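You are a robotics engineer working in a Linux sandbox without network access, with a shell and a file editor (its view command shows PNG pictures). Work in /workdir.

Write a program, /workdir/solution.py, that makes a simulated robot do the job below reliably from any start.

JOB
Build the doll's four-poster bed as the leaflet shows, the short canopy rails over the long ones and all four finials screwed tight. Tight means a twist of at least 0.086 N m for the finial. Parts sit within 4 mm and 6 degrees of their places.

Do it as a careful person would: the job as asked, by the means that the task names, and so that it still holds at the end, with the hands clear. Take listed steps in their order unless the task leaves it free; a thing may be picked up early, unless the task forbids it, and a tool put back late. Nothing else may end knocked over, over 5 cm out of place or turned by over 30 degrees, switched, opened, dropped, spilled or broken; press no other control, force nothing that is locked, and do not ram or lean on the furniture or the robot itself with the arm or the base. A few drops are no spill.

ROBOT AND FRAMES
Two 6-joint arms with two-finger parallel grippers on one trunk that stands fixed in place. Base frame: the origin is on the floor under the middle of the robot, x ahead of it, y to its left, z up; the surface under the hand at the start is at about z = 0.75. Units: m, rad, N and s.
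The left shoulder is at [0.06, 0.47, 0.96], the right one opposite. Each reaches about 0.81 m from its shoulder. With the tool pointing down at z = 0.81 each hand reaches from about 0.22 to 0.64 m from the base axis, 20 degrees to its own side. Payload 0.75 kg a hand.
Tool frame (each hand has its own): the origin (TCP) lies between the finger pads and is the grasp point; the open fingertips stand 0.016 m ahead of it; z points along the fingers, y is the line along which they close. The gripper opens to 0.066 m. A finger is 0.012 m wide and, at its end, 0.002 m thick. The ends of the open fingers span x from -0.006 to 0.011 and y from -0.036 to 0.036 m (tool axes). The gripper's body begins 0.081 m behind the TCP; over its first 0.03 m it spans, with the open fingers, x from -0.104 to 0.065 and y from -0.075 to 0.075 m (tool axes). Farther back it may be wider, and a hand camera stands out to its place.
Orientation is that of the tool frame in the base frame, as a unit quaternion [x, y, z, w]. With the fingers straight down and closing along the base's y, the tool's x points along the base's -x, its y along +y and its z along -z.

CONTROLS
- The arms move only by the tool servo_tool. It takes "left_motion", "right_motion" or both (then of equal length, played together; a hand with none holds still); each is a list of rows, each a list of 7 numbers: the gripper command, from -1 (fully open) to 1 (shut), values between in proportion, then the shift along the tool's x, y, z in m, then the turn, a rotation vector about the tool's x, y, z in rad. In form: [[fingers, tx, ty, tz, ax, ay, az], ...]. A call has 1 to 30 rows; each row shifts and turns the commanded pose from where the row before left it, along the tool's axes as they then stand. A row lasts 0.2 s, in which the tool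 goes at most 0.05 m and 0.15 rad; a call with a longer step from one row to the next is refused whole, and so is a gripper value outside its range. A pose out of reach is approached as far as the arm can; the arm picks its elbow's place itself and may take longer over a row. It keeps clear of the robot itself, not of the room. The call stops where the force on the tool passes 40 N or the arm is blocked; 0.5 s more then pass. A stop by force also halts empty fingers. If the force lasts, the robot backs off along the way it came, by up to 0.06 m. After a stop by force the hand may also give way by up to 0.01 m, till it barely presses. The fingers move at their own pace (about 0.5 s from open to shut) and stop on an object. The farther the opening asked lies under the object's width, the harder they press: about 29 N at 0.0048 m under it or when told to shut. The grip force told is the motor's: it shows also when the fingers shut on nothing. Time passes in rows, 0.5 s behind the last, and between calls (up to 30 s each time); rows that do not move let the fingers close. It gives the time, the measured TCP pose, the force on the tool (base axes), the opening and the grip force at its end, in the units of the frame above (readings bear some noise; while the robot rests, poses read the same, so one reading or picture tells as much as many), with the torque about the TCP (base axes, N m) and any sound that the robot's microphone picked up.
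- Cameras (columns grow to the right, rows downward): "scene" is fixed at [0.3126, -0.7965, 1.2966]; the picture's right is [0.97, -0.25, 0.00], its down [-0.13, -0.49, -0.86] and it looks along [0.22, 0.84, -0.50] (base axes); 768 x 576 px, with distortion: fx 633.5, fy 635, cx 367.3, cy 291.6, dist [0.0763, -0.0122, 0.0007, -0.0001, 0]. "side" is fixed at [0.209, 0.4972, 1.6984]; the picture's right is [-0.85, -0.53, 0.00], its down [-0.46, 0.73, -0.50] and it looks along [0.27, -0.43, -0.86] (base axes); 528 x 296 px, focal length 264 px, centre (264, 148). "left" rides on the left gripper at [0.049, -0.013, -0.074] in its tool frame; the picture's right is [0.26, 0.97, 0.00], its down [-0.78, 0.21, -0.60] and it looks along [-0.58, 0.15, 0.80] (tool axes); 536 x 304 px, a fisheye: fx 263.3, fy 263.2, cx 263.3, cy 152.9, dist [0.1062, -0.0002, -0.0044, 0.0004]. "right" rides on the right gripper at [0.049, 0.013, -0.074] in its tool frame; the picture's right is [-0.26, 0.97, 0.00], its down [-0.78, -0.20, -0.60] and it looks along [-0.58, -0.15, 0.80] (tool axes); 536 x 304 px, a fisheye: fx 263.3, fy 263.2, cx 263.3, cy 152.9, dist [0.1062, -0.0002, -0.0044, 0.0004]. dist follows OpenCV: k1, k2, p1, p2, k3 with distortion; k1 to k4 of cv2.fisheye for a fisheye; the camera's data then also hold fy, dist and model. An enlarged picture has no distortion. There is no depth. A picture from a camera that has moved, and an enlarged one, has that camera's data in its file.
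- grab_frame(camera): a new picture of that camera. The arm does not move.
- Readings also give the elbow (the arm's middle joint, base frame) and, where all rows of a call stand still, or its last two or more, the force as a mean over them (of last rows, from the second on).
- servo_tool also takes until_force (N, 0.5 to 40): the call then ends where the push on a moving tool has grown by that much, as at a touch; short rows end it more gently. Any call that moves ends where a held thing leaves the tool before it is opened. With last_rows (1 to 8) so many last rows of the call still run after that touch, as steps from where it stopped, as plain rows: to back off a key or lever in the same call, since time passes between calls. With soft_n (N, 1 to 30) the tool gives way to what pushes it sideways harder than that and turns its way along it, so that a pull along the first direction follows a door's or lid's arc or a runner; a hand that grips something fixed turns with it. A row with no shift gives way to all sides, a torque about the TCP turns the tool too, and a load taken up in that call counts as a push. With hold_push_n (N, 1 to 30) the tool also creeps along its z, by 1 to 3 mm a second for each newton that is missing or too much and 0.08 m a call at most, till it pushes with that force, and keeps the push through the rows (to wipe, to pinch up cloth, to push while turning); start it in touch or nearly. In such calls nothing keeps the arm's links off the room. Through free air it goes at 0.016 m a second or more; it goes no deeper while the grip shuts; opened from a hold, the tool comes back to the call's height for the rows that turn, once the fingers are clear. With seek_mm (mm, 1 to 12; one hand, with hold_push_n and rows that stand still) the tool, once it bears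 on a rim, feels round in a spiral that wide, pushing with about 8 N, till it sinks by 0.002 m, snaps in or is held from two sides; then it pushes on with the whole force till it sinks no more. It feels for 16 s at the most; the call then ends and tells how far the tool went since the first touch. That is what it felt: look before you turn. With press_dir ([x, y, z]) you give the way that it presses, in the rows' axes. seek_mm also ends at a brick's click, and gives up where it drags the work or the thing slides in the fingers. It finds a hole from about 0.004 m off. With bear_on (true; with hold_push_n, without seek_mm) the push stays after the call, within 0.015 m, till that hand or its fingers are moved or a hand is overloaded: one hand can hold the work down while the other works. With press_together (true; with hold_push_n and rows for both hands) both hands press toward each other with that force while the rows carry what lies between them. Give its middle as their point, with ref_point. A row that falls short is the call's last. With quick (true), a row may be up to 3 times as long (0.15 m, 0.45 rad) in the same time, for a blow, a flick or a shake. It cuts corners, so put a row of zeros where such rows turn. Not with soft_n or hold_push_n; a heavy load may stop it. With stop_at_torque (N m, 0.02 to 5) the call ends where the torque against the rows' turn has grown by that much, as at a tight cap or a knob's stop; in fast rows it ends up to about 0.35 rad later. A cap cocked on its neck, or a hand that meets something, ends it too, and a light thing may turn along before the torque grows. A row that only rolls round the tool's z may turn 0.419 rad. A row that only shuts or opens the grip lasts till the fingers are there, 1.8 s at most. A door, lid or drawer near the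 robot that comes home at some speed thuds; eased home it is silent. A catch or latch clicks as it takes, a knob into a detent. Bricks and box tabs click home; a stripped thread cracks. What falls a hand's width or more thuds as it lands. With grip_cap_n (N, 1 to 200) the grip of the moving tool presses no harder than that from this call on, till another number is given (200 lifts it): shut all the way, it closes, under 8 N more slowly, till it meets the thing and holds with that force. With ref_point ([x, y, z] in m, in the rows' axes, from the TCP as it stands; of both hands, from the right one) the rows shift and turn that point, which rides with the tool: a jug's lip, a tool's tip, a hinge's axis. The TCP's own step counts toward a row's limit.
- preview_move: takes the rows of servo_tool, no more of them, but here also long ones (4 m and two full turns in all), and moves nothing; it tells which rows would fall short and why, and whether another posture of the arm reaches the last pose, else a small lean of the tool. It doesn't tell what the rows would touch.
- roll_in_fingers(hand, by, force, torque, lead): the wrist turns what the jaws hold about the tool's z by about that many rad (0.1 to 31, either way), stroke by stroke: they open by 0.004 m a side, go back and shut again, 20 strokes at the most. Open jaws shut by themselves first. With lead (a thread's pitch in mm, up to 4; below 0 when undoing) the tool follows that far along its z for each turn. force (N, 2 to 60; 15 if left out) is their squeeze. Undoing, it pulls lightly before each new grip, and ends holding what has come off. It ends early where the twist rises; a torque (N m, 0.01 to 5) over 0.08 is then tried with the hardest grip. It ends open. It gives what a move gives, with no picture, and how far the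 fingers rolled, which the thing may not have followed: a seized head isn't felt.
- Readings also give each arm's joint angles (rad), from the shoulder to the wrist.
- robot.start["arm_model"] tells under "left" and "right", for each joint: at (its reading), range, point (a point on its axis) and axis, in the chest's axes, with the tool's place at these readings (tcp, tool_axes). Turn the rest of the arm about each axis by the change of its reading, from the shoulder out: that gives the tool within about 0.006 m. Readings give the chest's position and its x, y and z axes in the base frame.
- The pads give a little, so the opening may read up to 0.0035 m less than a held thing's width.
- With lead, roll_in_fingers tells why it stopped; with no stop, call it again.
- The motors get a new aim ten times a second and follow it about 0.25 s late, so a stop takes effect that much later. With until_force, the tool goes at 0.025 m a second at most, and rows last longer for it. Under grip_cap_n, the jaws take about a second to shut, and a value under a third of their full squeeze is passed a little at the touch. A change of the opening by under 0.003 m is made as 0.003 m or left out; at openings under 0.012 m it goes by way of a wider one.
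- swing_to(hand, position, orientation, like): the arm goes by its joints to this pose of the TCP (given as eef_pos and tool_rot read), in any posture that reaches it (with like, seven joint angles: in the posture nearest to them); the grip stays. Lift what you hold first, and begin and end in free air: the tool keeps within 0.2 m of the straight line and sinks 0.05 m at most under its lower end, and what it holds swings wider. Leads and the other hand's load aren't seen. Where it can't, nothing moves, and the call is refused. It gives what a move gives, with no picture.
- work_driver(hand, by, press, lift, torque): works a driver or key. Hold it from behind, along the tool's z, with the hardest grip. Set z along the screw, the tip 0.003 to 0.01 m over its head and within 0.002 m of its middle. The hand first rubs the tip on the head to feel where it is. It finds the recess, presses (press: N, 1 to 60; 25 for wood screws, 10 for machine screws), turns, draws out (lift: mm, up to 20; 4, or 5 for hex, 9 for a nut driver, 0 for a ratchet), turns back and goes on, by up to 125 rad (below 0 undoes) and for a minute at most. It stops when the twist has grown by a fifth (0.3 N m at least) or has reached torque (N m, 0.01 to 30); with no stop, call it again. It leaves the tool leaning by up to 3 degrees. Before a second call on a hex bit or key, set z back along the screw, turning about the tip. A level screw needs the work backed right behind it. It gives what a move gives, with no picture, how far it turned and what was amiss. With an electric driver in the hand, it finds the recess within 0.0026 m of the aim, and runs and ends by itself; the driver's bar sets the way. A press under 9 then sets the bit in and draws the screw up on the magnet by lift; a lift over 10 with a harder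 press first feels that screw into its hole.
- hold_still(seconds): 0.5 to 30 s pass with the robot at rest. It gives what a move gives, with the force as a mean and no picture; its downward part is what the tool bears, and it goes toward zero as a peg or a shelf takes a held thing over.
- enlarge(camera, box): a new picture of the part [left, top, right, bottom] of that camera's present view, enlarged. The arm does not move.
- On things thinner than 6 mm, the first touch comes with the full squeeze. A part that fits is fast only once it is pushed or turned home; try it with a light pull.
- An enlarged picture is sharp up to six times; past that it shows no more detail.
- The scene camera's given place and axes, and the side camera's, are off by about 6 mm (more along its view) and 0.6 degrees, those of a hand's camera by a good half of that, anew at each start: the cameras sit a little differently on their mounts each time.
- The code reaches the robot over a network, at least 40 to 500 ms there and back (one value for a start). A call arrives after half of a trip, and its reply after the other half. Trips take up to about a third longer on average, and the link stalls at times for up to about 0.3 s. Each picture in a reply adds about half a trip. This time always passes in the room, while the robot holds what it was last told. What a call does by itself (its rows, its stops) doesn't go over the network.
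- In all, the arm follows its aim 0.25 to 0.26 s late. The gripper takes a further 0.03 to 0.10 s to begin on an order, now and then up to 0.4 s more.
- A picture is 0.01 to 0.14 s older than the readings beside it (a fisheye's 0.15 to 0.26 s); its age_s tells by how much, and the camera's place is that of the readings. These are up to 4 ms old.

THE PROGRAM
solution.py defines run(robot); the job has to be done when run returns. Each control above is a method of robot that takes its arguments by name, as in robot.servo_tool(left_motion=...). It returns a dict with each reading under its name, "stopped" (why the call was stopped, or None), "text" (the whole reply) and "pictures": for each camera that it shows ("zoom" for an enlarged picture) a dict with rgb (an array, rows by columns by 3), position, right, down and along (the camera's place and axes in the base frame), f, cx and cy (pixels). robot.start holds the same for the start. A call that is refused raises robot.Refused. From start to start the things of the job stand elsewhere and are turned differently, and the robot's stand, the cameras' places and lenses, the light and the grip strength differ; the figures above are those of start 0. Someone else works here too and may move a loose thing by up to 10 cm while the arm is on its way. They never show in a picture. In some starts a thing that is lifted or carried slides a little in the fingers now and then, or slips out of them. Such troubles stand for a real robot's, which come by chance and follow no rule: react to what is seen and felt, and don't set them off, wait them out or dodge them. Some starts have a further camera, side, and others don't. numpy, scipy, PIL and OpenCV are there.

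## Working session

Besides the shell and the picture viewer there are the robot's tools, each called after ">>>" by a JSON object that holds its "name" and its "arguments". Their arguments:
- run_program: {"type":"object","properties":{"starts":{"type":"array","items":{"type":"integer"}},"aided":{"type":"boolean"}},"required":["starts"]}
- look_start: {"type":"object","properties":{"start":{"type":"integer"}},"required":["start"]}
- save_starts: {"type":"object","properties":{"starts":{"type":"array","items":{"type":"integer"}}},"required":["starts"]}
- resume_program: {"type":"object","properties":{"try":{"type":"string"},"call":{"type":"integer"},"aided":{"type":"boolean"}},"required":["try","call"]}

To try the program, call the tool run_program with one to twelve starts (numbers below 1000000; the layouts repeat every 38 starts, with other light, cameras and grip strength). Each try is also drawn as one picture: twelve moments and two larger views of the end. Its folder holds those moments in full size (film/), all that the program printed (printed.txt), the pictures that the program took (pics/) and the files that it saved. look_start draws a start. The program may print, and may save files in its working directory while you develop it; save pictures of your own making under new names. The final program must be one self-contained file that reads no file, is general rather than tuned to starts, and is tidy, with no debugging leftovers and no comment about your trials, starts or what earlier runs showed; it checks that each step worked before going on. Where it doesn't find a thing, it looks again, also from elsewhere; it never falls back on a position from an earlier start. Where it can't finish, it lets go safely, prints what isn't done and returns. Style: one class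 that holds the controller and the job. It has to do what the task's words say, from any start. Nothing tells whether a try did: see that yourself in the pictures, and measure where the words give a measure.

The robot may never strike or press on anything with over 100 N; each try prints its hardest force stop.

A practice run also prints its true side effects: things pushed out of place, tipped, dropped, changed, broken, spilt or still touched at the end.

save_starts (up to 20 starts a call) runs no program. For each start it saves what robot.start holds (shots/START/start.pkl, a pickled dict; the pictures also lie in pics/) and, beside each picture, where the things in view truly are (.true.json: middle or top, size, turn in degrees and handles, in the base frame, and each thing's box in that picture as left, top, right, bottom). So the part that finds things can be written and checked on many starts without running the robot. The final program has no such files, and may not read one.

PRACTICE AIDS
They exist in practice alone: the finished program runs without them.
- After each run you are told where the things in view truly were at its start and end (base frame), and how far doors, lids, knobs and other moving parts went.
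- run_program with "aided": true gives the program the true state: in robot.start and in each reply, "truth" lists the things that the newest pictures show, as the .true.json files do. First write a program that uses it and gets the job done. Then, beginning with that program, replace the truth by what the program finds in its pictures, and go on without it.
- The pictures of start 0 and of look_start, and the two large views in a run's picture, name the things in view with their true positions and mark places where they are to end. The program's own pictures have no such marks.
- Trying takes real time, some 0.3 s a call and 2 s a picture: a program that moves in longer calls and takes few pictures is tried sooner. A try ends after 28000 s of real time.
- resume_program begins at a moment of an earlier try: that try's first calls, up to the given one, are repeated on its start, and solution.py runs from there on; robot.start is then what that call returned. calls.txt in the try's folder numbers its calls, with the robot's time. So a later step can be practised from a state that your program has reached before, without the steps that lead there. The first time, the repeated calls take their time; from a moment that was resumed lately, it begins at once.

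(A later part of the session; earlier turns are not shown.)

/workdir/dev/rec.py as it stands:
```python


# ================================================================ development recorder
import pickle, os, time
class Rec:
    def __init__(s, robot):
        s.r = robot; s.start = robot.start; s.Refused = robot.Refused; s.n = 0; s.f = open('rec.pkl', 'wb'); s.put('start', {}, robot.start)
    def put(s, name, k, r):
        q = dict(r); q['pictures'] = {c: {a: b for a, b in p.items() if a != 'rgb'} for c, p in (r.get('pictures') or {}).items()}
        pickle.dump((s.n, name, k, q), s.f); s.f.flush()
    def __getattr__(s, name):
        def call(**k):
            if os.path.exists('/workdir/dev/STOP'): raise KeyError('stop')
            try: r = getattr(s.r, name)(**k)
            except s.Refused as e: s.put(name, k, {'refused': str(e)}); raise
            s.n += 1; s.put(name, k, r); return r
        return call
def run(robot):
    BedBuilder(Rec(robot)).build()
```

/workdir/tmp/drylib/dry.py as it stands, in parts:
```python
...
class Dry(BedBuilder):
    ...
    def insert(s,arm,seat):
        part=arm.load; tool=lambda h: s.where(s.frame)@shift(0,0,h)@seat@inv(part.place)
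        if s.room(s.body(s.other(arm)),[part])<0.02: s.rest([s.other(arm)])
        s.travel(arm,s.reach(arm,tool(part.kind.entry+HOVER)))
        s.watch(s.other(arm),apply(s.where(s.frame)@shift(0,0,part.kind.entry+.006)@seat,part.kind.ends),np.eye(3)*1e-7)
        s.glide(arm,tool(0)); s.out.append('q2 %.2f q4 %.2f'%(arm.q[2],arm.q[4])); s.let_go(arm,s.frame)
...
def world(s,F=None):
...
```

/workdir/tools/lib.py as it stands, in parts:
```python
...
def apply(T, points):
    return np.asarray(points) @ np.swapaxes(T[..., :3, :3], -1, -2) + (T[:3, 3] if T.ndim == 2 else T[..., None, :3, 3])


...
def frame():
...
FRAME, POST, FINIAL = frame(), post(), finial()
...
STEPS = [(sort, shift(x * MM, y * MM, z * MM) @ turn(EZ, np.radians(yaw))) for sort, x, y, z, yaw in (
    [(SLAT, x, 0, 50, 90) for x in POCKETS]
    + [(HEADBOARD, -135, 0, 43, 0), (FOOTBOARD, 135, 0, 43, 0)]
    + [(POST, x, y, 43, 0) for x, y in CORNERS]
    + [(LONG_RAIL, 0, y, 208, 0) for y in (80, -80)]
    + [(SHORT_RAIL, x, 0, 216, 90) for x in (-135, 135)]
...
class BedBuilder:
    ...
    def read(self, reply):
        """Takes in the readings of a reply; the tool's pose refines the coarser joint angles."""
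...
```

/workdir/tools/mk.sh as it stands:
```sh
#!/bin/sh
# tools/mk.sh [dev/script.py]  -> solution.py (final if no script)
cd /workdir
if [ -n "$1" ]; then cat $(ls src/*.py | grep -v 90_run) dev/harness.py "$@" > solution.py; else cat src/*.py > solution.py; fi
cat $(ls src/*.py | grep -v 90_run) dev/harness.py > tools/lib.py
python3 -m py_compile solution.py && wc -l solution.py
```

View /workdir/tmp/a.png

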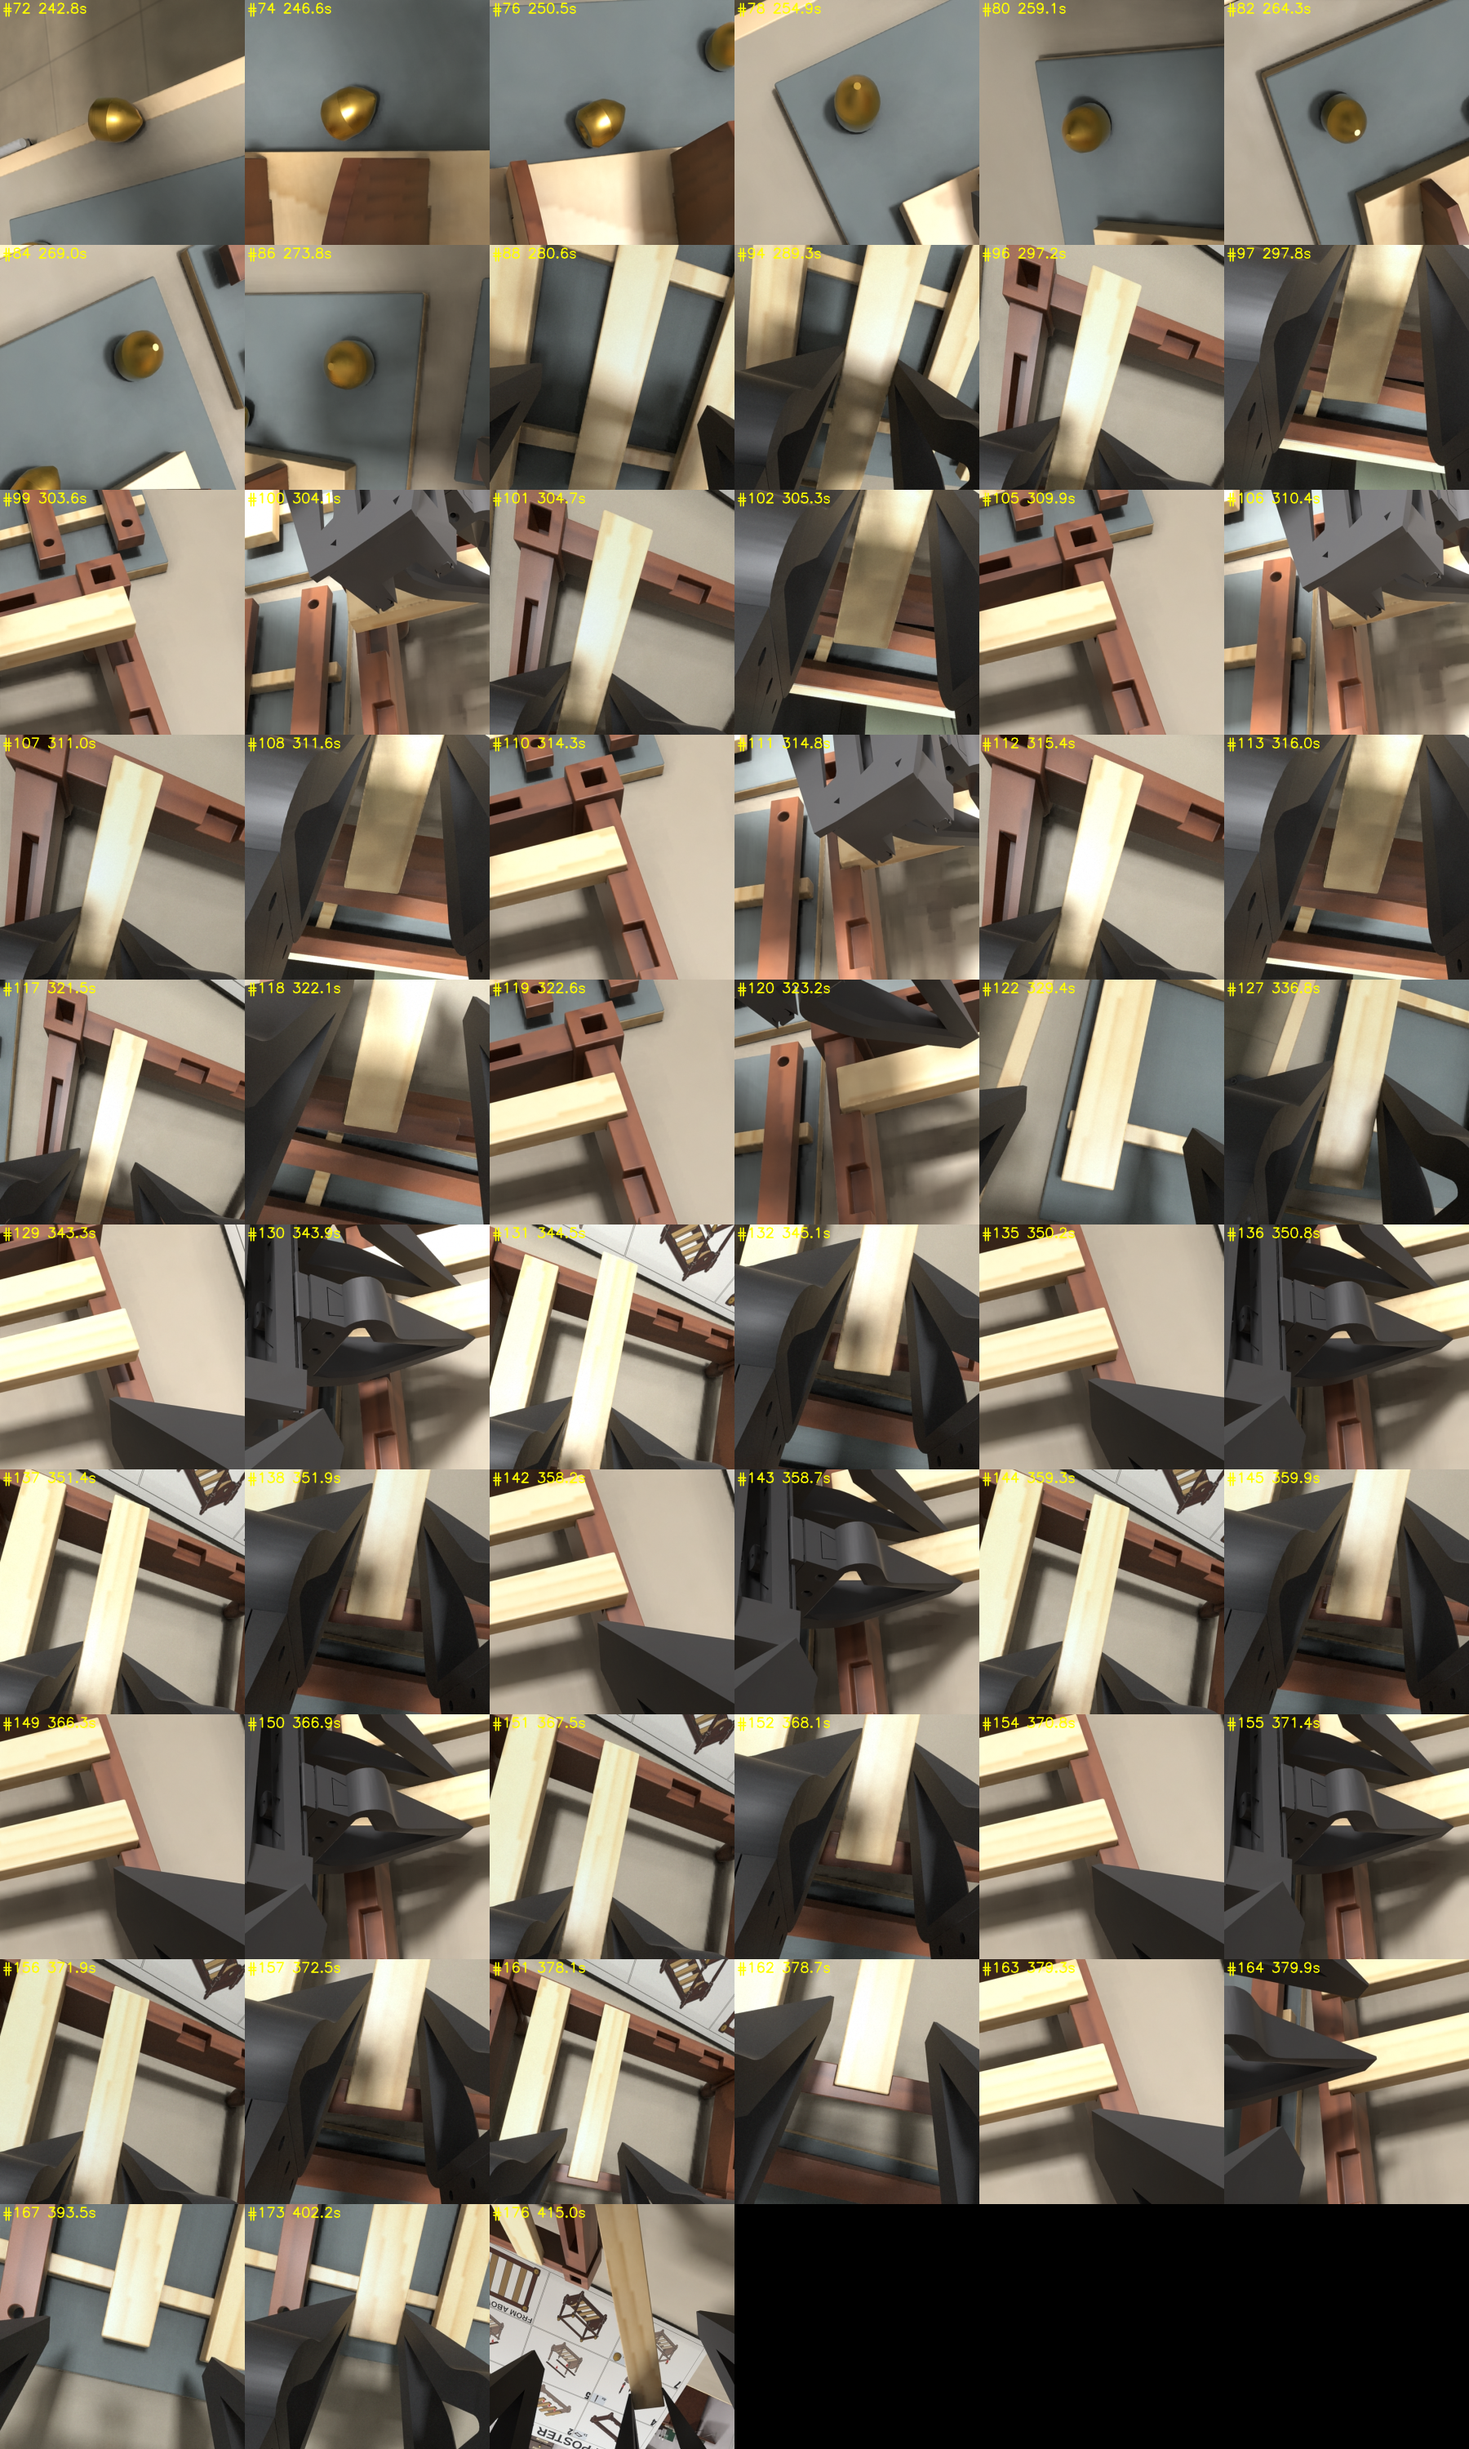

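```bash
cd /workdir && python3 - <<'E'
import cv2,numpy as np
d='runs/038_start29/film/'
a=[cv2.imread(d+f) for f in ('03_259s.png','04_415s.png')]
print(a[0].shape)
cv2.imwrite('tmp/a.png',np.hstack(a))
E
cat runs/038_start29/printed.txt | cut -c1-300; ls runs/038_start29/pics | sed -n '170,200p'; cat tools/mkrec.sh; ls dev tools
```

```text
(400, 640, 3)
Setback while trying to fit a slat: the slat has slid in the fingers
Setback while trying to fit a slat: the left arm fell short: stopped in row 22 (left hand): the held thing left the tool; the commanded pose is now the measured one
122_zoom.png
1230_zoom.json
1230_zoom.png
1233_zoom.json
1233_zoom.png
1239_zoom.json
1239_zoom.png
1242_zoom.json
1242_zoom.png
1245_zoom.json
1245_zoom.png
1248_zoom.json
1248_zoom.png
124_zoom.json
124_zoom.png
1251_zoom.json
1251_zoom.png
125_zoom.json
125_zoom.png
1267_zoom.json
1267_zoom.png
1270_zoom.json
1270_zoom.png
1273_zoom.json
1273_zoom.png
1275_zoom.json
1275_zoom.png
1277_zoom.json
1277_zoom.png
1279_zoom.json
1279_zoom.png
#!/bin/sh
# final code + reply recorder -> solution.py
cd /workdir
tools/mk.sh >/dev/null; cat $(ls src/*.py | grep -v 90_run) dev/rec.py > solution.py
python3 -m py_compile solution.py && wc -l solution.py
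dev:
cfg.json
drop.py
fin1.py
fin2.py
fin3.py
fin4.py
fin5.py
harness.py
job.py
peek.py
rec.py
survey.py
tq.py

tools:
ba.py
band.py
bashow.sh
calls.py
dims.py
drops.sh
dry.py
ed.py
fit0.py
kin.py
lay.py
lib.py
mk.sh
mkrec.sh
mont.py
mot.py
off.py
ov.sh
plot.py
pm.py
replay.py
step.sh
summ.py
tight.py
tr.py
```

View /workdir/tmp/a.png

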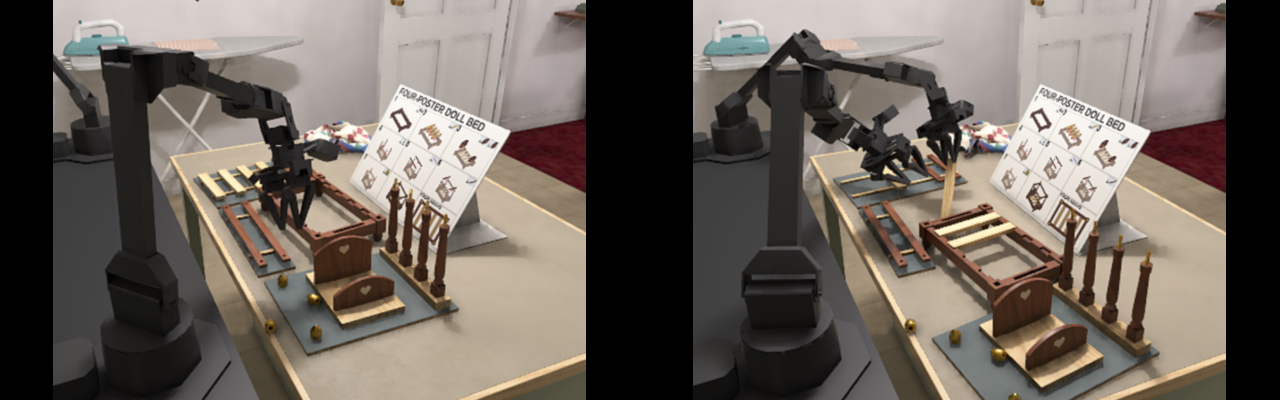

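>>> {"name": "save_starts", "arguments": {"starts": [26,27,28,29,30,31,32,33,34,35,36,37]}}

```text
shots/26: start.pkl, pics/000_scene.true.json, pics/000_right.true.json, pics/000_left.true.json, pics/000_side.true.json
shots/27: start.pkl, pics/000_scene.true.json, pics/000_right.true.json, pics/000_left.true.json, pics/000_side.true.json
shots/28: start.pkl, pics/000_scene.true.json, pics/000_right.true.json, pics/000_left.true.json, pics/000_side.true.json
shots/29: start.pkl, pics/000_scene.true.json, pics/000_right.true.json, pics/000_left.true.json, pics/000_side.true.json
shots/30: start.pkl, pics/000_scene.true.json, pics/000_right.true.json, pics/000_left.true.json, pics/000_side.true.json
shots/31: start.pkl, pics/000_scene.true.json, pics/000_right.true.json, pics/000_left.true.json, pics/000_side.true.json
shots/32: start.pkl, pics/000_scene.true.json, pics/000_right.true.json, pics/000_left.true.json, pics/000_side.true.json
shots/33: start.pkl, pics/000_scene.true.json, pics/000_right.true.json, pics/000_left.true.json, pics/000_side.true.json
shots/34: start.pkl, pics/000_scene.true.json, pics/000_right.true.json, pics/000_left.true.json, pics/000_side.true.json
shots/35: start.pkl, pics/000_scene.true.json, pics/000_right.true.json, pics/000_left.true.json, pics/000_side.true.json
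shots/36: start.pkl, pics/000_scene.true.json, pics/000_right.true.json, pics/000_left.true.json, pics/000_side.true.json
shots/37: start.pkl, pics/000_scene.true.json, pics/000_right.true.json, pics/000_left.true.json, pics/000_side.true.json
```

```bash
cd /workdir && cat tools/dry.py; cat src/70*.py
```

```text
# kinematic dry run of the planner on the known layouts: dry.py start...
import sys; sys.path.insert(0,'/workdir/tools')
from off import *
import json
class Fake:
    def __init__(s,st): s.start=st; s.calls=0; s.rows=0
class Dry(BedBuilder):
    def say(s,*a): pass
    def drive(s,arm,path,grip=None,**k):
        s.robot.calls+=1; s.robot.rows+=len(path)
        if grip is not None: arm.grip=arm.opening=grip
        if len(path):
            if not ((np.array(path)>JOINT_RANGE[0]-0.09)&(np.array(path)<JOINT_RANGE[1]+0.09)).all() and s.frame: s.out.append('RANGE! %s %s>%s'%('/'.join(f.name for f in traceback.extract_stack()[-4:-1]),(arm.q*100).astype(int),(path[-1]*100).astype(int)))
            arm.q=arm.aim=np.array(path[-1]); s.pose_joints(arm)
    def travel(s,arm,goal,grip=None): s.goal=goal; super().travel(arm,goal,grip)
    def follow(s,arm,stops,grip=None):
        p=s.between(stops,0.01); g=s.clearance(arm,p,max(arm.opening,grip or 0)).min()
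        if g<-0.005: s.out.append('DEEP! %.0f %s'%(g*1e3,'/'.join(f.name for f in traceback.extract_stack()[-6:-1])))
        if len(p)>250: s.out.append('LONG! %d %s'%(len(p),'/'.join(f.name for f in traceback.extract_stack()[-6:-1])))
        super().follow(arm,stops,grip)
    def clasp(s,arm,part,n): s.w=part.kind.widths[n]-.001; super().clasp(arm,part,n)
    def set_fingers(s,arm,o): arm.grip=o; arm.opening=o or s.w
    def shove(s,part): t=time.process_time(); w=min(s.pushes(part),key=lambda w:w.cost,default=None); s.out.append('shove %s %.1fs'%(w and (round(w.cost),w.arm.name,((w.end-w.start)[:3,3]*1e3).round()),time.process_time()-t))
    def inspect(s,*a,**k): return []
    def command(s,arm,aims,grip=None,**k):
        if grip is not None: arm.grip=arm.opening=grip
    def photograph(s,*a): return None
    def pick(s,arm,part,n): s.out.append('pick %s%s'%(arm.name[0],desc(part.kind,n))); super().pick(arm,part,n)
    def hand_over(s,g,t,part,n,place): s.out.append('over %s%s'%(t.name[0],desc(part.kind,n))); super().hand_over(g,t,part,n,place)
    def set_down(s,arm,place): part=arm.load; s.out.append('down %s up%.0f'%((place[:2,3]*100).round(),place[2,2])); super().set_down(arm,place); s.reset(part,None,place,1)
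    def insert(s,arm,seat):
        part=arm.load; tool=lambda h: s.where(s.frame)@shift(0,0,h)@seat@inv(part.place)
        if s.room(s.body(s.other(arm)),[part])<0.02: s.rest([s.other(arm)])
        s.travel(arm,s.reach(arm,tool(part.kind.entry+HOVER)))
        s.watch(s.other(arm),apply(s.where(s.frame)@shift(0,0,part.kind.entry+.006)@seat,part.kind.ends),np.eye(3)*1e-7)
        s.glide(arm,tool(0)); s.out.append('q2 %.2f q4 %.2f'%(arm.q[2],arm.q[4])); s.let_go(arm,s.frame)
def desc(k,n):
    g=k.grips[n]; p=apply(g,[.003,0,0])*1e3; return '(%d,%d,%d t%d w%d)'%(*p.round(),round(np.degrees(np.arccos(-g[2,2]))),k.spans[n]*1e3)
def world(s,F=None):
    lay=s%26; best={}
    st=pickle.load(open(f'/workdir/shots/{lay%20}/start.pkl','rb'))
    if lay>19:
        for t in pickle.load(open(f'/workdir/keep/rec{lay}.pkl','rb'))[3]['truth']: best.setdefault(t['name'],[]).append(t)
    for f in glob.glob(f'/workdir/shots/{lay}/pics/*.true.json'):
        j=json.load(open(f)); j=j if isinstance(j,list) else j.get('things',j)
        for name in {t['name'] for t in j}:
            L=[t for t in j if t['name']==name]
            if len(L)>len(best.get(name,[])): best[name]=L
    d=Dry(Fake(st)); d.out=[]; d.random=np.random.default_rng(s)
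    P=lambda t: shift(*t['centre'][:2],TABLE)@turn(EZ,np.radians(-abs(t['yaw']) if t['yaw']<0 else t['yaw']-180))
    d.frame.place=P(best['doll bed frame'][0])
    for t,name in zip(d.trays,('long canopy rail','bed slat','doll bed headboard')):
        c=t.kind.contents[0][1][:2,3]; t.place=P(min(best[name],key=lambda t:t['centre'][0]))@shift(*-c,0)
    r=np.random.default_rng(s); n=0
    while n<4:
        p=apply(t.place,[r.uniform(-.15,.15),r.uniform(-.17,-.06),0]); g=d.ground(p+0.016*np.mgrid[-1:2,-1:2,0:1].reshape(3,-1).T,d.things)
        if np.ptp(g)<1e-3 and g[0]<.76: d.finials[n].place=shift(*p[:2],g[0])@turn(EZ,r.uniform(0,7))@FINIAL.rests[r.random()<.7]; n+=1
    for a in d.arms: a.q=a.aim=d.resting(a); d.pose_joints(a)
    return d
if __name__=='__main__':
  verbose='-v' in sys.argv
  for s in [int(a) for a in sys.argv[1:] if a!='-v']:
    d=world(s); T=time.process_time(); tot=[]
    for k,(sort,seat) in enumerate(STEPS):
        d.out=[]; t=time.process_time(); bad=False
        try: d.insert(*d.fetch([x for x in d.things if x.kind is sort and x.parent is not d.frame],seat@sort.alike))
        except RuntimeError as e:
            Dev.dump(d,'dry%d_%d'%(s,k),goal=getattr(d,'goal',None)); d.out.append('FAIL %s %s'%(e,'/'.join(f.name for f in traceback.extract_tb(e.__traceback__)[1:]))); part=([a.load for a in d.arms if a.load]+[x for x in d.things if x.kind is sort and x.parent is not d.frame])[0]; d.reset(part,d.frame,seat,.1)
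            for a in d.arms: a.load=None; a.q=d.resting(a); d.pose_joints(a)
        if k==17:
            for f in [x for x in d.things if x.kind is FINIAL]:
                try: a,g=d.widest_stroke(f); tot.append('%s%d/t%.0f'%(a.name[0],len(g),np.degrees(np.arccos(-g[0][2,2]))))
                except RuntimeError as e: tot.append('NONE')
            strokes=tot[-4:]
        tot+=d.out
        if verbose or any('FAIL' in o or '!' in o for o in d.out): print(' ',s,k,sort.name,*d.out,'%.1fs'%(time.process_time()-t))
    print(s,d.frame.place[:2,3]*1e3,'calls',d.robot.calls,'rows',d.robot.rows,'overs',sum(o[:4]=='over' for o in tot),'downs',sum(o[:4]=='down' for o in tot),'cpu %.0f'%(time.process_time()-T),*strokes,flush=True)

    # ------------------------------------------------------------ choosing grips

    def awkwardness(self, q):
        """The cost of a posture: stretched, with a straight wrist, near a joint's end or like one that failed."""
        ends = np.maximum(0, q - JOINT_RANGE[1] + 0.15) + np.maximum(0, JOINT_RANGE[0] + 0.15 - q)
        cost = (8 * np.maximum(0, 0.75 - q[..., 2]) + 8 * np.maximum(0, 0.5 - q[..., 4]) + 16 * ends.sum(-1)
                + 0.06 * (q[..., 3] ** 2 + q[..., 5] ** 2)
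                + sum(4 * (np.abs(q - failed).max(-1) < 0.25) for failed in self.shunned))
        return np.where(self.within_range(q), cost, np.inf)

    def grip_costs(self, arm, part, tools, widths, margin=0.001):
        """What it costs to take a part up, or set it down, with each of many poses of the tool."""
        q = self.reach(arm, np.array([tools, tools @ BACK, shift(0, 0, part.kind.entry + HOVER) @ tools]))
        cost = self.awkwardness(q).max(0) + np.where(np.ptp(q, axis=0).max(-1) < 0.8, 0, np.inf)
        cost[tools[..., 2, 3] - 0.1 * tools[..., 2, 2] < TABLE + 0.04] = np.inf
        usable = np.isfinite(cost)
        if usable.any():
            _, first, same = np.unique(q[0][usable].round(3), axis=0, return_index=True, return_inverse=True)
            q, opening = q[:2, usable][:, first], np.broadcast_to(widths, cost.shape)[usable][first] + PLAY
            gap = np.concatenate([self.room(self.balls(arm, q[:, k], opening[k]), [part]).min(0)
                                  for k in batches(opening, 300)])[same.ravel()]
            cost[usable] += np.maximum(0, 0.006 - gap) / 0.002 + np.select(
                [gap > margin, gap > margin - 0.004], [0, CRAMPED * (1 + (margin - gap) / 0.002)], np.inf)
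        return cost

    @staticmethod
    def peril(part, places):
        """The cost of having a part high up or near the table's edge."""
        x, _, z = np.moveaxis(apply(places, [part.kind.model.middle])[..., 0, :] - TABLE * EZ, -1, 0)
        return 6 * z + (15 + 200 * z) * np.maximum(0, INLAND - x)

    def meeting(self, part, giver, given, taken):
        """The cheapest way to hand a part over in the air: its cost, both grips' numbers and the part's pose."""
        taker = self.other(giver)
        costs = given.costs[:, None] + taken.costs
        costs[cdist(given.grips[:, :3, 3], taken.grips[:, :3, 3]) < 0.024] = np.inf
        costs[:, part.kind.spans > taken.widths] = np.inf
        pairs = []
        for a, b in zip(*np.unravel_index(np.argsort(costs, None)[:min(np.isfinite(costs).sum(), 6000)], costs.shape)):
            gap = gap_between(moved(given.grips[a], hand_balls(giver.side, given.widths[a] + PLAY)),
                              moved(taken.grips[b], hand_balls(taker.side, taken.widths[b] + 2 * PLAY)))
            if gap > 0.006:
                pairs.append((a, b, costs[a, b] + max(0, 0.014 - gap) / 0.005))
                if len(pairs) == 60:
                    break
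        if not pairs:
            return None
        a, b, costs = map(np.array, zip(*pairs))
        places = np.tile(pose(), (1500, 1, 1))
        places[:, :3, :3] = Rotation.random(len(places), self.random).as_matrix()
        places[:, :3, 3] = self.random.uniform((0.32, -0.1, 0.88), (0.54, 0.1, 1.16), (len(places), 3))
        places = places @ shift(*-part.kind.model.middle)
        places = places[self.room(moved(places, part.kind.model.balls[::3]), [part]) > 0.028][:800]
        sides = ((giver, places[:, None] @ given.grips[a]), (taker, places[:, None] @ taken.grips[b]))
        costs = costs + self.peril(part, places)[:, None] + sum(self.awkwardness(self.reach(*side)) for side in sides)
        for i, k in zip(*np.unravel_index(np.argsort(costs, None)[:min(np.isfinite(costs).sum(), 200)], costs.shape)):
            if self.leeway(part, [(arm, tools[i, k]) for arm, tools in sides]) > 0.01:
                return Record(cost=costs[i, k] + 2, given=a[k], taken=b[k], place=places[i], taker=taker)
        return None

    def leeway(self, part, sides):
        """The room to spare while two hands, given as (arm, tool), take turns to close in on a part and back off."""
        q = np.array([self.reach(arm, tool @ np.array([pose(), BACK, BACK @ BACK])) for arm, tool in sides])
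        if not self.within_range(q).all() or np.ptp(q, axis=1).max() > 0.8:
            return -np.inf
        first, second = (self.balls(arm, angles, 0.03) for (arm, _), angles in zip(sides, q))
        gaps = np.minimum(gap_between(first, second[0]), gap_between(second, first[0])) + (0.004, 0, 0)
        return min(*gaps, self.room(np.r_[first, second], [part]).min() - 0.018)

    def free_places(self, part, roughness):
        """Poses in which a part could rest on a free spot of a tray."""
        sort, count = part.kind, 400
        spots = np.vstack([apply(self.where(tray), self.random.uniform(*tray.kind.model.bounds, (count, 3)))
                           for tray in self.trays])
        places = turn(EZ, self.random.uniform(0, 2 * np.pi, len(spots))) @ self.random.choice(sort.rests, len(spots))
        places[:, :2, 3] += spots[:, :2]
        under = apply(places, self.random.uniform(*sort.model.bounds + [[-0.012], [0.012]], (40, 3)))
        heights = self.ground(under.reshape(-1, 3), [thing for thing in self.things if thing is not part])
        heights = heights.reshape(len(spots), -1)
        places[:, 2, 3] += heights.max(1)
        return places[(np.ptp(heights, axis=1) < roughness) & (heights.max(1) > TABLE + 4 * MM)]

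    def relay(self, part, giver, given, wanted):
        """The cheapest way to put a finial on a tray, from where a hand can take it with a better grip."""
        places, again = self.free_places(part, MM), min(taken.costs.min() for taken in wanted) + 10
        k, onward = np.flatnonzero(FINIAL.grips[:, 1, 1] > 0.99), np.inf
        for arm, taken in zip(self.arms, wanted):
            costs = self.grip_costs(arm, part, places[:, None] @ taken.grips[k], taken.widths[k], 0.0015)
            onward = np.minimum(onward, (costs + np.minimum(taken.costs[k], again)).min(1) + self.peril(part, places))
            if arm is giver:
                thither = costs.min(1)
        upright = places[:, 2, 2] > 0.9
        best = np.concatenate([np.argsort(thither + onward + 99 * others)[:25] for others in (upright, ~upright)])
        places, a = places[best, None] @ part.kind.alike, np.argsort(given.costs)[:12]
        costs = self.grip_costs(giver, part, places[:, :, None] @ given.grips[a], given.widths[a], 0)
        costs += onward[best, None, None] + given.costs[a]
        i, j, k = np.unravel_index(costs.argmin(), costs.shape)
        return Record(cost=costs[i, j, k] + 5, given=a[k], place=places[i, j], taker=None)

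    def aside(self, part, giver, given):
        """The cheapest way to lay a part down, as low as may be, on a free spot."""
        places, a = self.free_places(part, MM if part.kind is FINIAL else 0.017)[:, None], given.costs.argmin()
        places = (places @ part.kind.alike).reshape(-1, 4, 4)
        costs = self.grip_costs(giver, part, places @ given.grips[a], given.widths[a], 0)
        costs += self.peril(part, places) + 100 * (apply(places, [part.kind.model.middle])[:, 0, 2] - TABLE)
        return Record(cost=costs.min() + 12, given=a, place=places[costs.argmin()], taker=None) if len(costs) else None

    def prospect(self, part, move):
        """The cost of taking a part up once it has been pushed along; endless if something is in its way."""
        sort, place = part.kind, move @ self.where(part)
        before, after = self.room(moved(np.array([self.where(part), place]), sort.model.balls), [part])
        if after < min(before, 0) - 3 * MM:
            return np.inf
        cost = min(self.grip_costs(arm, part, place @ sort.approaches, sort.spans).min() for arm in self.arms)
        return min(cost, 3 * CRAMPED) + 3 * self.peril(part, place)

    def pushes(self, part):
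        """Ways to push a part along with the fingertips, the cheaper the better it can be taken afterward."""
        middle, count = apply(self.where(part), part.kind.model.middle), 300
        for ahead in (turn(EZ, self.random.random()) @ spins(24))[:, :3, 0]:
            move = shift(*ahead * self.random.uniform(0.025, 0.06))
            onward = self.prospect(part, move)
            if np.isinf(onward):
                continue
            rays = ahead + np.outer(self.random.uniform(-0.012, 0.012, count), EZ)
            depths = self.cast(middle - ahead, rays, [part])[0]
            rear = depths < depths.min() + 4 * MM
            tips = middle - ahead + rays[rear] * (depths - self.random.uniform(0.004, 0.015, count))[rear, None]
            yaws, rolls = self.random.uniform(0, 2 * np.pi, (2, len(tips)))
            starts = turn(EZ, yaws) @ turn(EY, np.pi + self.random.normal(0, 0.3, len(tips))) @ turn(EZ, rolls)
            starts[:, :3, 3] = tips - 0.0145 * starts[:, :3, 2]
            ends = shift(*0.01 * ahead) @ move @ starts
            for arm in self.arms if len(tips) else ():
                q = self.reach(arm, np.array([starts @ BACK, starts, (starts + ends) / 2, ends, ends @ BACK]))
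                hands, costs = self.balls(arm, q, 0), self.awkwardness(q).max(0) + 200 * (tips - middle)[:, 2]
                clear = (self.room(hands[:2]).min(0) > MM) & (self.room(hands[2:], [part]).min(0) > 0)
                for k in np.flatnonzero(clear & np.isfinite(costs) & (np.ptp(q, axis=0).max(-1) < 0.8)):
                    yield Record(cost=costs[k] + onward, arm=arm, start=starts[k], end=ends[k])

    def wanted_grips(self, part, seats):
        """For each arm and grip, the cost of getting a part into one of some seats, if need be by the other arm."""
        sort = part.kind
        tools = (self.where(self.frame) @ seats)[:, None] @ sort.grips
        direct = [sort.costs + self.grip_costs(arm, part, tools, sort.widths, 0.002).min(0) for arm in self.arms]
        wanted = []
        for own, others in zip(direct, direct[::-1]):
            apart = np.linalg.norm((sort.grips - sort.grips[others.argmin()])[:, :3, 3], axis=1) > 0.04
            costs = np.minimum(own, np.where(apart, sort.costs + others.min() + 8, np.inf))
            wanted.append(Record(grips=sort.grips, widths=sort.widths, costs=costs))
        return wanted

    def plan(self, part, seats, detour):
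        """The cheapest way to get a part into one of some seats: which arm takes it how, and how it is passed on."""
        sort, holder, wanted, plans = part.kind, self.holder(part), self.wanted_grips(part, seats), []
        for arm, own, others in zip(self.arms, wanted, wanted[::-1]):
            if holder is arm:
                given = self.present_grip(arm)
                costs = self.grip_costs(arm, part, self.where(self.frame) @ seats @ given.grips, arm.opening, -MM)
                ways = [Record(cost=costs.min() - detour, seat=seats[costs.argmin()])]
            elif holder is None:
                costs = self.grip_costs(arm, part, self.where(part) @ sort.approaches, sort.spans)
                given = Record(grips=sort.grips, widths=sort.widths, costs=costs + 0.4 * sort.costs)
                ways = [Record(cost=(costs + own.costs).min() - detour, given=(costs + own.costs).argmin())]
            else:
                continue
            if given.costs.min() + min(own.costs.min(), others.costs.min()) + 3 < min(way.cost for way in plans + ways):
                ways.append(self.relay(part, arm, given, wanted) if sort is FINIAL
                            else self.meeting(part, arm, given, others))
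            plans += [Record(part=part, arm=arm, **vars(way)) for way in ways if way]
        return min(plans, key=lambda plan: plan.cost)

    @staticmethod
    def present_grip(arm):
        return Record(grips=inv(arm.load.place)[None], widths=np.array([arm.opening + 2 * MM]), costs=np.zeros(1))
```

```bash
cd /workdir && cat src/15*.py; ls shots | tr '\n' ' '
```

```text
# ---------------------------------------------------------------- the arms

SHOULDER = np.array([0.06, 0.47, 0.96])
ELBOW_OFFSET, LINK, HAND = 0.05955, 0.3, 0.1997
UPPER_ARM = np.hypot(ELBOW_OFFSET, LINK)
JOINTS = [(EZ, pose()), (EY, pose()), (EY, shift(ELBOW_OFFSET, 0, LINK) @ turn(EY, -np.pi / 2)),
          (EX, shift(LINK, 0, 0)), (EY, pose()), (EX, pose())]
FLANGE = shift(HAND, 0, 0) @ turn(EY, np.pi / 2)
JOINT_RANGE = np.array([(-2.0, -1.7, 0.43, -2.95, 0.2, -2.95), (2.0, 1.17, 2.5, 2.95, 2.1, 2.95)])
EASY_RANGE, FULL_RANGE = JOINT_RANGE + [[0.12], [-0.05]], JOINT_RANGE + [[-0.08], [0.04]]
ARM_MASSES, LINK_WEIGHT = ((1, (0.02, 0, 0.2)), (2, (0.17, 0, 0)), (6, (0, 0, -0.115))), 7.5
RESTING_LEAD = np.array([0, -7, -9, 0, -3, 0]) / 1000  # of the command, at the start and after a stop
READING_NOISE = np.repeat([0.0001, 0.001], 3)
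POSTURE_NOISE = np.repeat([0.0002, 0.0013], 3)  # the part of the tool's error that is new in each posture
WIDEST = 0.066
CAMERA_MOUNTS = {'left': nudge(np.array([48.75, -12.75, -74.54, -543.8, -418.4, 1264.5]) / 1000),
                 'right': nudge(np.array([47.8, 13.36, -73.84, -447.9, -582.5, 1759.1]) / 1000)}


def links(q):
    """Poses of the six links and of the tool, from the shoulder, for one set of joint angles or many."""
    poses = [pose()]
    for k, (axis, offset) in enumerate(JOINTS):
        poses.append(poses[-1] @ offset @ turn(axis, q[..., k]))
    return poses[1:] + [poses[-1] @ FLANGE]


def screws(q):
    """The shift and turn of the tool, in its own axes, that each joint makes."""
    *poses, tool = links(q)
    return np.array([adjoint(inv(tool) @ T)[:, 3:] @ axis for T, (axis, _) in zip(poses, JOINTS)]).T


def joint_angles(tool):
    """Joint angles for poses of the tool from the shoulder, with the elbow up; stretched where out of reach."""
    wrist = tool @ inv(FLANGE)
    x, y, z = np.moveaxis(wrist[..., :3, 3], -1, 0)
    waist, rise, span = np.arctan2(y, x), np.arctan2(z, np.hypot(x, y)), np.sqrt(x * x + y * y + z * z)
    above = np.arccos(np.clip((UPPER_ARM ** 2 + span ** 2 - LINK ** 2) / (2 * UPPER_ARM * span), -1, 1))
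    below = np.arccos(np.clip((LINK ** 2 + span ** 2 - UPPER_ARM ** 2) / (2 * LINK * span), -1, 1))
    shoulder, pitch = np.pi / 2 - rise - above - np.arctan2(ELBOW_OFFSET, LINK), below - rise
    M = turn(EY, -pitch) @ turn(EZ, -waist) @ wrist
    return np.stack([waist, shoulder, pitch - shoulder + np.pi / 2, np.arctan2(M[..., 1, 0], -M[..., 2, 0]),
                     np.arccos(np.clip(M[..., 0, 0], -1, 1)), np.arctan2(M[..., 0, 1], M[..., 0, 2])], -1)


def strides(start, end):
    """Shifts and turns of the tool, each short enough for a row, that take the joints straight to new angles."""
    for count in itertools.count(2):
        tools = links(np.linspace(start, end, count))[-1]
        steps = np.array([twist(step) for step in inv(tools[:-1]) @ tools[1:]])
        if (np.linalg.norm(steps.reshape(-1, 2, 3), axis=2) < (0.046, 0.138)).all():
            return steps.tolist()


def outreach(q):
    """How far the wrist is from the upright axis of the first joint."""
    return ELBOW_OFFSET * np.cos(q[..., 1]) + LINK * (np.sin(q[..., 1]) + np.sin(q[..., 1] + q[..., 2]))


def dead_band(q):
    """How far each joint's command must lead it, downward and upward, against its load and its friction."""
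    poses, torques = links(q), np.zeros(6)
    for link, centre in ARM_MASSES:
        for k in range(min(link, 5) + 1):
            lever = apply(poses[link], centre) - poses[k][:3, 3]
            torques[k] -= LINK_WEIGHT * np.cross(poses[k][:3, :3] @ JOINTS[k][0], lever)[2]
    sag = torques * (0, -2.9, -1.48, -8.42, -4.37, 0)
    friction = (2.44, 8.57, 6.71, 2.26, 3.77, 2.82) + np.abs(torques) * (0, 1.55, 0, 0, 0, 0)
    return np.array([sag - friction, sag + friction]) / 1000


def rods(*segments):
    """Balls (x, y, z, radius) strung between pairs of balls that are given in mm."""
    balls = []
    for a, b in np.array(segments, float):
        part, length = 0, max(np.linalg.norm(b[:3] - a[:3]), 1e-6)
        while part < 1 - 0.3 * b[3] / length:
            balls.append(a + (b - a) * part)
            part += 1.1 * balls[-1][3] / length
        balls.append(b)
    return np.array(balls) * MM


FINGER = rods([(0.5, 1.8, 14.7, 2), (-24, 10, -50, 10.5)], [(7, 1.8, 14.7, 2), (14, 6.5, -24, 7)],
              [(20, 8.5, -36, 9), (18, 11, -54, 12)], [(3, 4.5, -4, 5), (-2, 13, -52, 13.5)],
              [(-9, 12, -70, 16), (9, 12, -70, 16)], [(19, 13, -36, 7), (22, 20, -50, 8.5)])
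PALM = rods([(-15, -60, -97, 21), (-15, 60, -97, 21)], [(7, -60, -97, 21), (7, 60, -97, 21)],
            [(-99, -10, -110, 16), (-45, -10, -127, 16)], [(-99, 10, -110, 16), (-45, 10, -127, 16)],
            [(-5, 0, -135, 37), (-5, 0, -200, 37)])
HAND_CAMERA = rods([(50, -13, -84, 17), (30, -13, -98, 13)])
ARM_BALLS = {1: rods([(0, 0, 225, 45), (0, 0, 300, 45)]), 2: rods([(0, 0, 0, 50), (270, 0, 0, 36)])}


def hand_balls(side, opening):
    """Balls that fill a hand, in its tool's axes; side is 1 for the left hand and -1 for the right."""
    shut = np.r_[FINGER, FINGER * (1, -1, 1, 1), PALM, HAND_CAMERA * (1, side, 1, 1)]
    slide = np.zeros_like(shut)
    slide[:2 * len(FINGER), 1] = np.repeat([0.5, -0.5], len(FINGER))
    return shut + np.multiply.outer(opening, slide)


def moved(T, balls):
    centres = apply(T, balls[..., :3])
    return np.concatenate([centres, np.broadcast_to(balls[..., 3:], centres.shape[:-1] + (1,))], -1)


def gap_between(balls, others):
    """The least gap between each of many sets of balls and one further set."""
    a, b = balls[..., :3], others[:, :3]
    squares = (a * a).sum(-1)[..., None] + (b * b).sum(-1) - 2 * a @ b.T
    return ((np.sqrt(np.abs(squares)) - others[:, 3]).min(-1) - balls[..., 3]).min(-1)
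0 1 10 11 12 13 14 15 16 17 18 19 2 26 27 28 29 3 30 31 32 33 34 35 36 37 4 5 6 7 8 9 
```

```bash
cd /workdir && python3 - <<'E'
import re
s=open('tools/dry.py').read()
s=s.replace("lay=s%26; best={}","lay=s%38; best={}").replace("shots/{lay%20}/start.pkl","shots/{lay%20 if lay<26 else lay}/start.pkl").replace("if lay>19:","if 19<lay<26:")
open('tools/dry.py','w').write(s)
E
cat > tmp/lay.py <<'E'
import sys; sys.path.insert(0,'/workdir/tools')
from dry import *
for s in range(38):
    d=world(s)
    studs=apply(d.frame.place,np.array([seat[:3,3] for k,seat in STEPS if k is FINIAL]))
    r=np.array([[np.hypot(*(p-a.shoulder)[:2]) for a in d.arms] for p in studs]).min(1)
    print(s,(d.frame.place[:2,3]*1e3).round(),(d.arms[0].shoulder*1e3).round(),[ (t.place[:2,3]*1e3).round().tolist() for t in d.trays],np.sort((r*1e3).round()))
E
python3 tmp/lay.py; grep -n "FINIAL\b" src/20*.py; grep -n "def kind\|def grips\|class \|^def " src/20*.py
```

```text
0 [512.  51.] [ 60. 470. 960.] [[331.0, 42.0], [468.0, 351.0], [450.0, -255.0]] [473. 534. 614. 646.]
1 [523. -42.] [ 60. 470. 960.] [[332.0, -50.0], [470.0, 245.0], [450.0, -355.0]] [479. 541. 606. 672.]
2 [519. -52.] [ 60. 470. 960.] [[346.0, -48.0], [463.0, 245.0], [450.0, -355.0]] [479. 539. 622. 650.]
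3 [514. -69.] [ 60. 470. 960.] [[336.0, -56.0], [461.0, 242.0], [450.0, -355.0]] [461. 550. 602. 664.]
4 [528.  53.] [ 60. 470. 960.] [[336.0, 42.0], [460.0, 346.0], [450.0, -255.0]] [478. 550. 611. 677.]
5 [516. 106.] [ 60. 470. 960.] [[340.0, 94.0], [467.0, 399.0], [450.0, -205.0]] [434. 566. 583. 710.]
6 [512. -42.] [ 60. 470. 960.] [[343.0, -50.0], [471.0, 260.0], [456.0, -342.0]] [471. 532. 599. 660.]
7 [502.  60.] [ 60. 470. 960.] [[335.0, 57.0], [466.0, 363.0], [450.0, -255.0]] [457. 535. 595. 649.]
8 [525. 116.] [ 60. 470. 960.] [[337.0, 99.0], [465.0, 410.0], [450.0, -205.0]] [443. 587. 593. 707.]
9 [476.   5.] [ 60. 470. 960.] [[293.0, 0.0], [413.0, 295.0], [408.0, -306.0]] [475. 480. 577. 620.]
10 [534. -35.] [ 60. 470. 960.] [[341.0, -46.0], [465.0, 258.0], [450.0, -355.0]] [505. 536. 644. 652.]
11 [522. -56.] [ 60. 470. 960.] [[334.0, -52.0], [463.0, 245.0], [444.0, -353.0]] [468. 551. 596. 682.]
12 [501. -52.] [ 60. 470. 960.] [[343.0, -50.0], [468.0, 232.0], [438.0, -341.0]] [461. 528. 598. 644.]
13 [531.  72.] [ 60. 470. 960.] [[338.0, 50.0], [464.0, 372.0], [450.0, -255.0]] [464. 570. 591. 704.]
14 [524.  95.] [ 60. 470. 960.] [[343.0, 100.0], [459.0, 408.0], [450.0, -205.0]] [453. 577. 595. 693.]
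15 [517. -43.] [ 60. 470. 960.] [[346.0, -58.0], [463.0, 271.0], [450.0, -355.0]] [474. 536. 603. 665.]
16 [520. -91.] [ 60. 470. 960.] [[333.0, -102.0], [471.0, 194.0], [450.0, -405.0]] [450. 571. 590. 691.]
17 [574.  -3.] [ 60. 470. 960.] [[380.0, 3.0], [522.0, 288.0], [500.0, -305.0]] [548. 549. 678. 686.]
18 [520. -53.] [ 60. 470. 960.] [[337.0, -42.0], [463.0, 245.0], [450.0, -355.0]] [481. 540. 626. 649.]
19 [514. -12.] [ 60. 470. 960.] [[337.0, -47.0], [473.0, 262.0], [450.0, -355.0]] [494. 510. 624. 637.]
20 [525. -52.] [ 60. 470. 960.] [[347.0, -40.0], [465.0, 257.0], [450.0, -355.0]] [473. 550. 600. 682.]
21 [547.   0.] [ 60. 470. 960.] [[384.0, -1.0], [523.0, 290.0], [506.0, -306.0]] [526. 528. 656. 661.]
22 [525.  -6.] [ 60. 470. 960.] [[343.0, 0.0], [461.0, 288.0], [450.0, -305.0]] [506. 514. 637. 643.]
23 [507. -37.] [ 60. 470. 960.] [[343.0, -50.0], [471.0, 255.0], [452.0, -348.0]] [477. 520. 616. 634.]
24 [520.  -2.] [ 60. 470. 960.] [[338.0, 2.0], [467.0, 300.0], [450.0, -305.0]] [500. 518. 610. 661.]
25 [544.  26.] [ 60. 470. 960.] [[339.0, -8.0], [471.0, 317.0], [450.0, -305.0]] [506. 545. 635. 678.]
26 [534. -32.] [ 60. 470. 960.] [[330.0, -48.0], [468.0, 263.0], [450.0, -355.0]] [497. 538. 631. 665.]
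27 [527. -83.] [ 60. 470. 960.] [[338.0, -114.0], [468.0, 221.0], [450.0, -405.0]] [464. 569. 608. 683.]
28 [ 570. -102.] [ 60. 470. 960.] [[389.0, -100.0], [510.0, 224.0], [500.0, -405.0]] [488. 614. 632. 737.]
29 [510. -52.] [ 60. 470. 960.] [[343.0, -50.0], [457.0, 245.0], [448.0, -350.0]] [473. 533. 617. 640.]
30 [511.  60.] [ 60. 470. 960.] [[342.0, 67.0], [465.0, 360.0], [450.0, -255.0]] [460. 543. 593. 667.]
31 [533. -67.] [ 60. 470. 960.] [[344.0, -59.0], [463.0, 269.0], [450.0, -355.0]] [482. 560. 628. 670.]
32 [511. -20.] [ 60. 470. 960.] [[344.0, -58.0], [472.0, 261.0], [450.0, -355.0]] [488. 513. 620. 636.]
33 [531. -42.] [ 60. 470. 960.] [[333.0, -57.0], [467.0, 240.0], [450.0, -355.0]] [487. 545. 619. 673.]
34 [511. -29.] [ 60. 470. 960.] [[326.0, -40.0], [467.0, 266.0], [450.0, -355.0]] [488. 517. 627. 629.]
35 [497. -48.] [ 60. 470. 960.] [[328.0, -36.0], [465.0, 272.0], [447.0, -358.0]] [459. 523. 594. 641.]
36 [525.  30.] [ 60. 470. 960.] [[347.0, 64.0], [466.0, 360.0], [450.0, -255.0]] [494. 529. 633. 648.]
37 [533.  53.] [ 60. 470. 960.] [[340.0, 44.0], [463.0, 339.0], [450.0, -255.0]] [485. 552. 623. 673.]
123:FRAME, POST, FINIAL = frame(), post(), finial()
146:    + [(FINIAL, x, y, 230, 0) for x, y in CORNERS])]
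12:def spins(count):
16:def holds(width, points, depths, tilts, cost, faces=(pose(),), leans=(0,)):
30:def kind(name, model, grips=(), alike=2, entry=0, ends=((0, 0, 0),), rests=(pose(),), grain=2.5):
49:def strip(name, length, width, height, stations, entry, holes=()):
67:def board(name, height):
83:def post():
95:def finial():
104:def frame():
113:def tray(name, base, fittings, contents):
```

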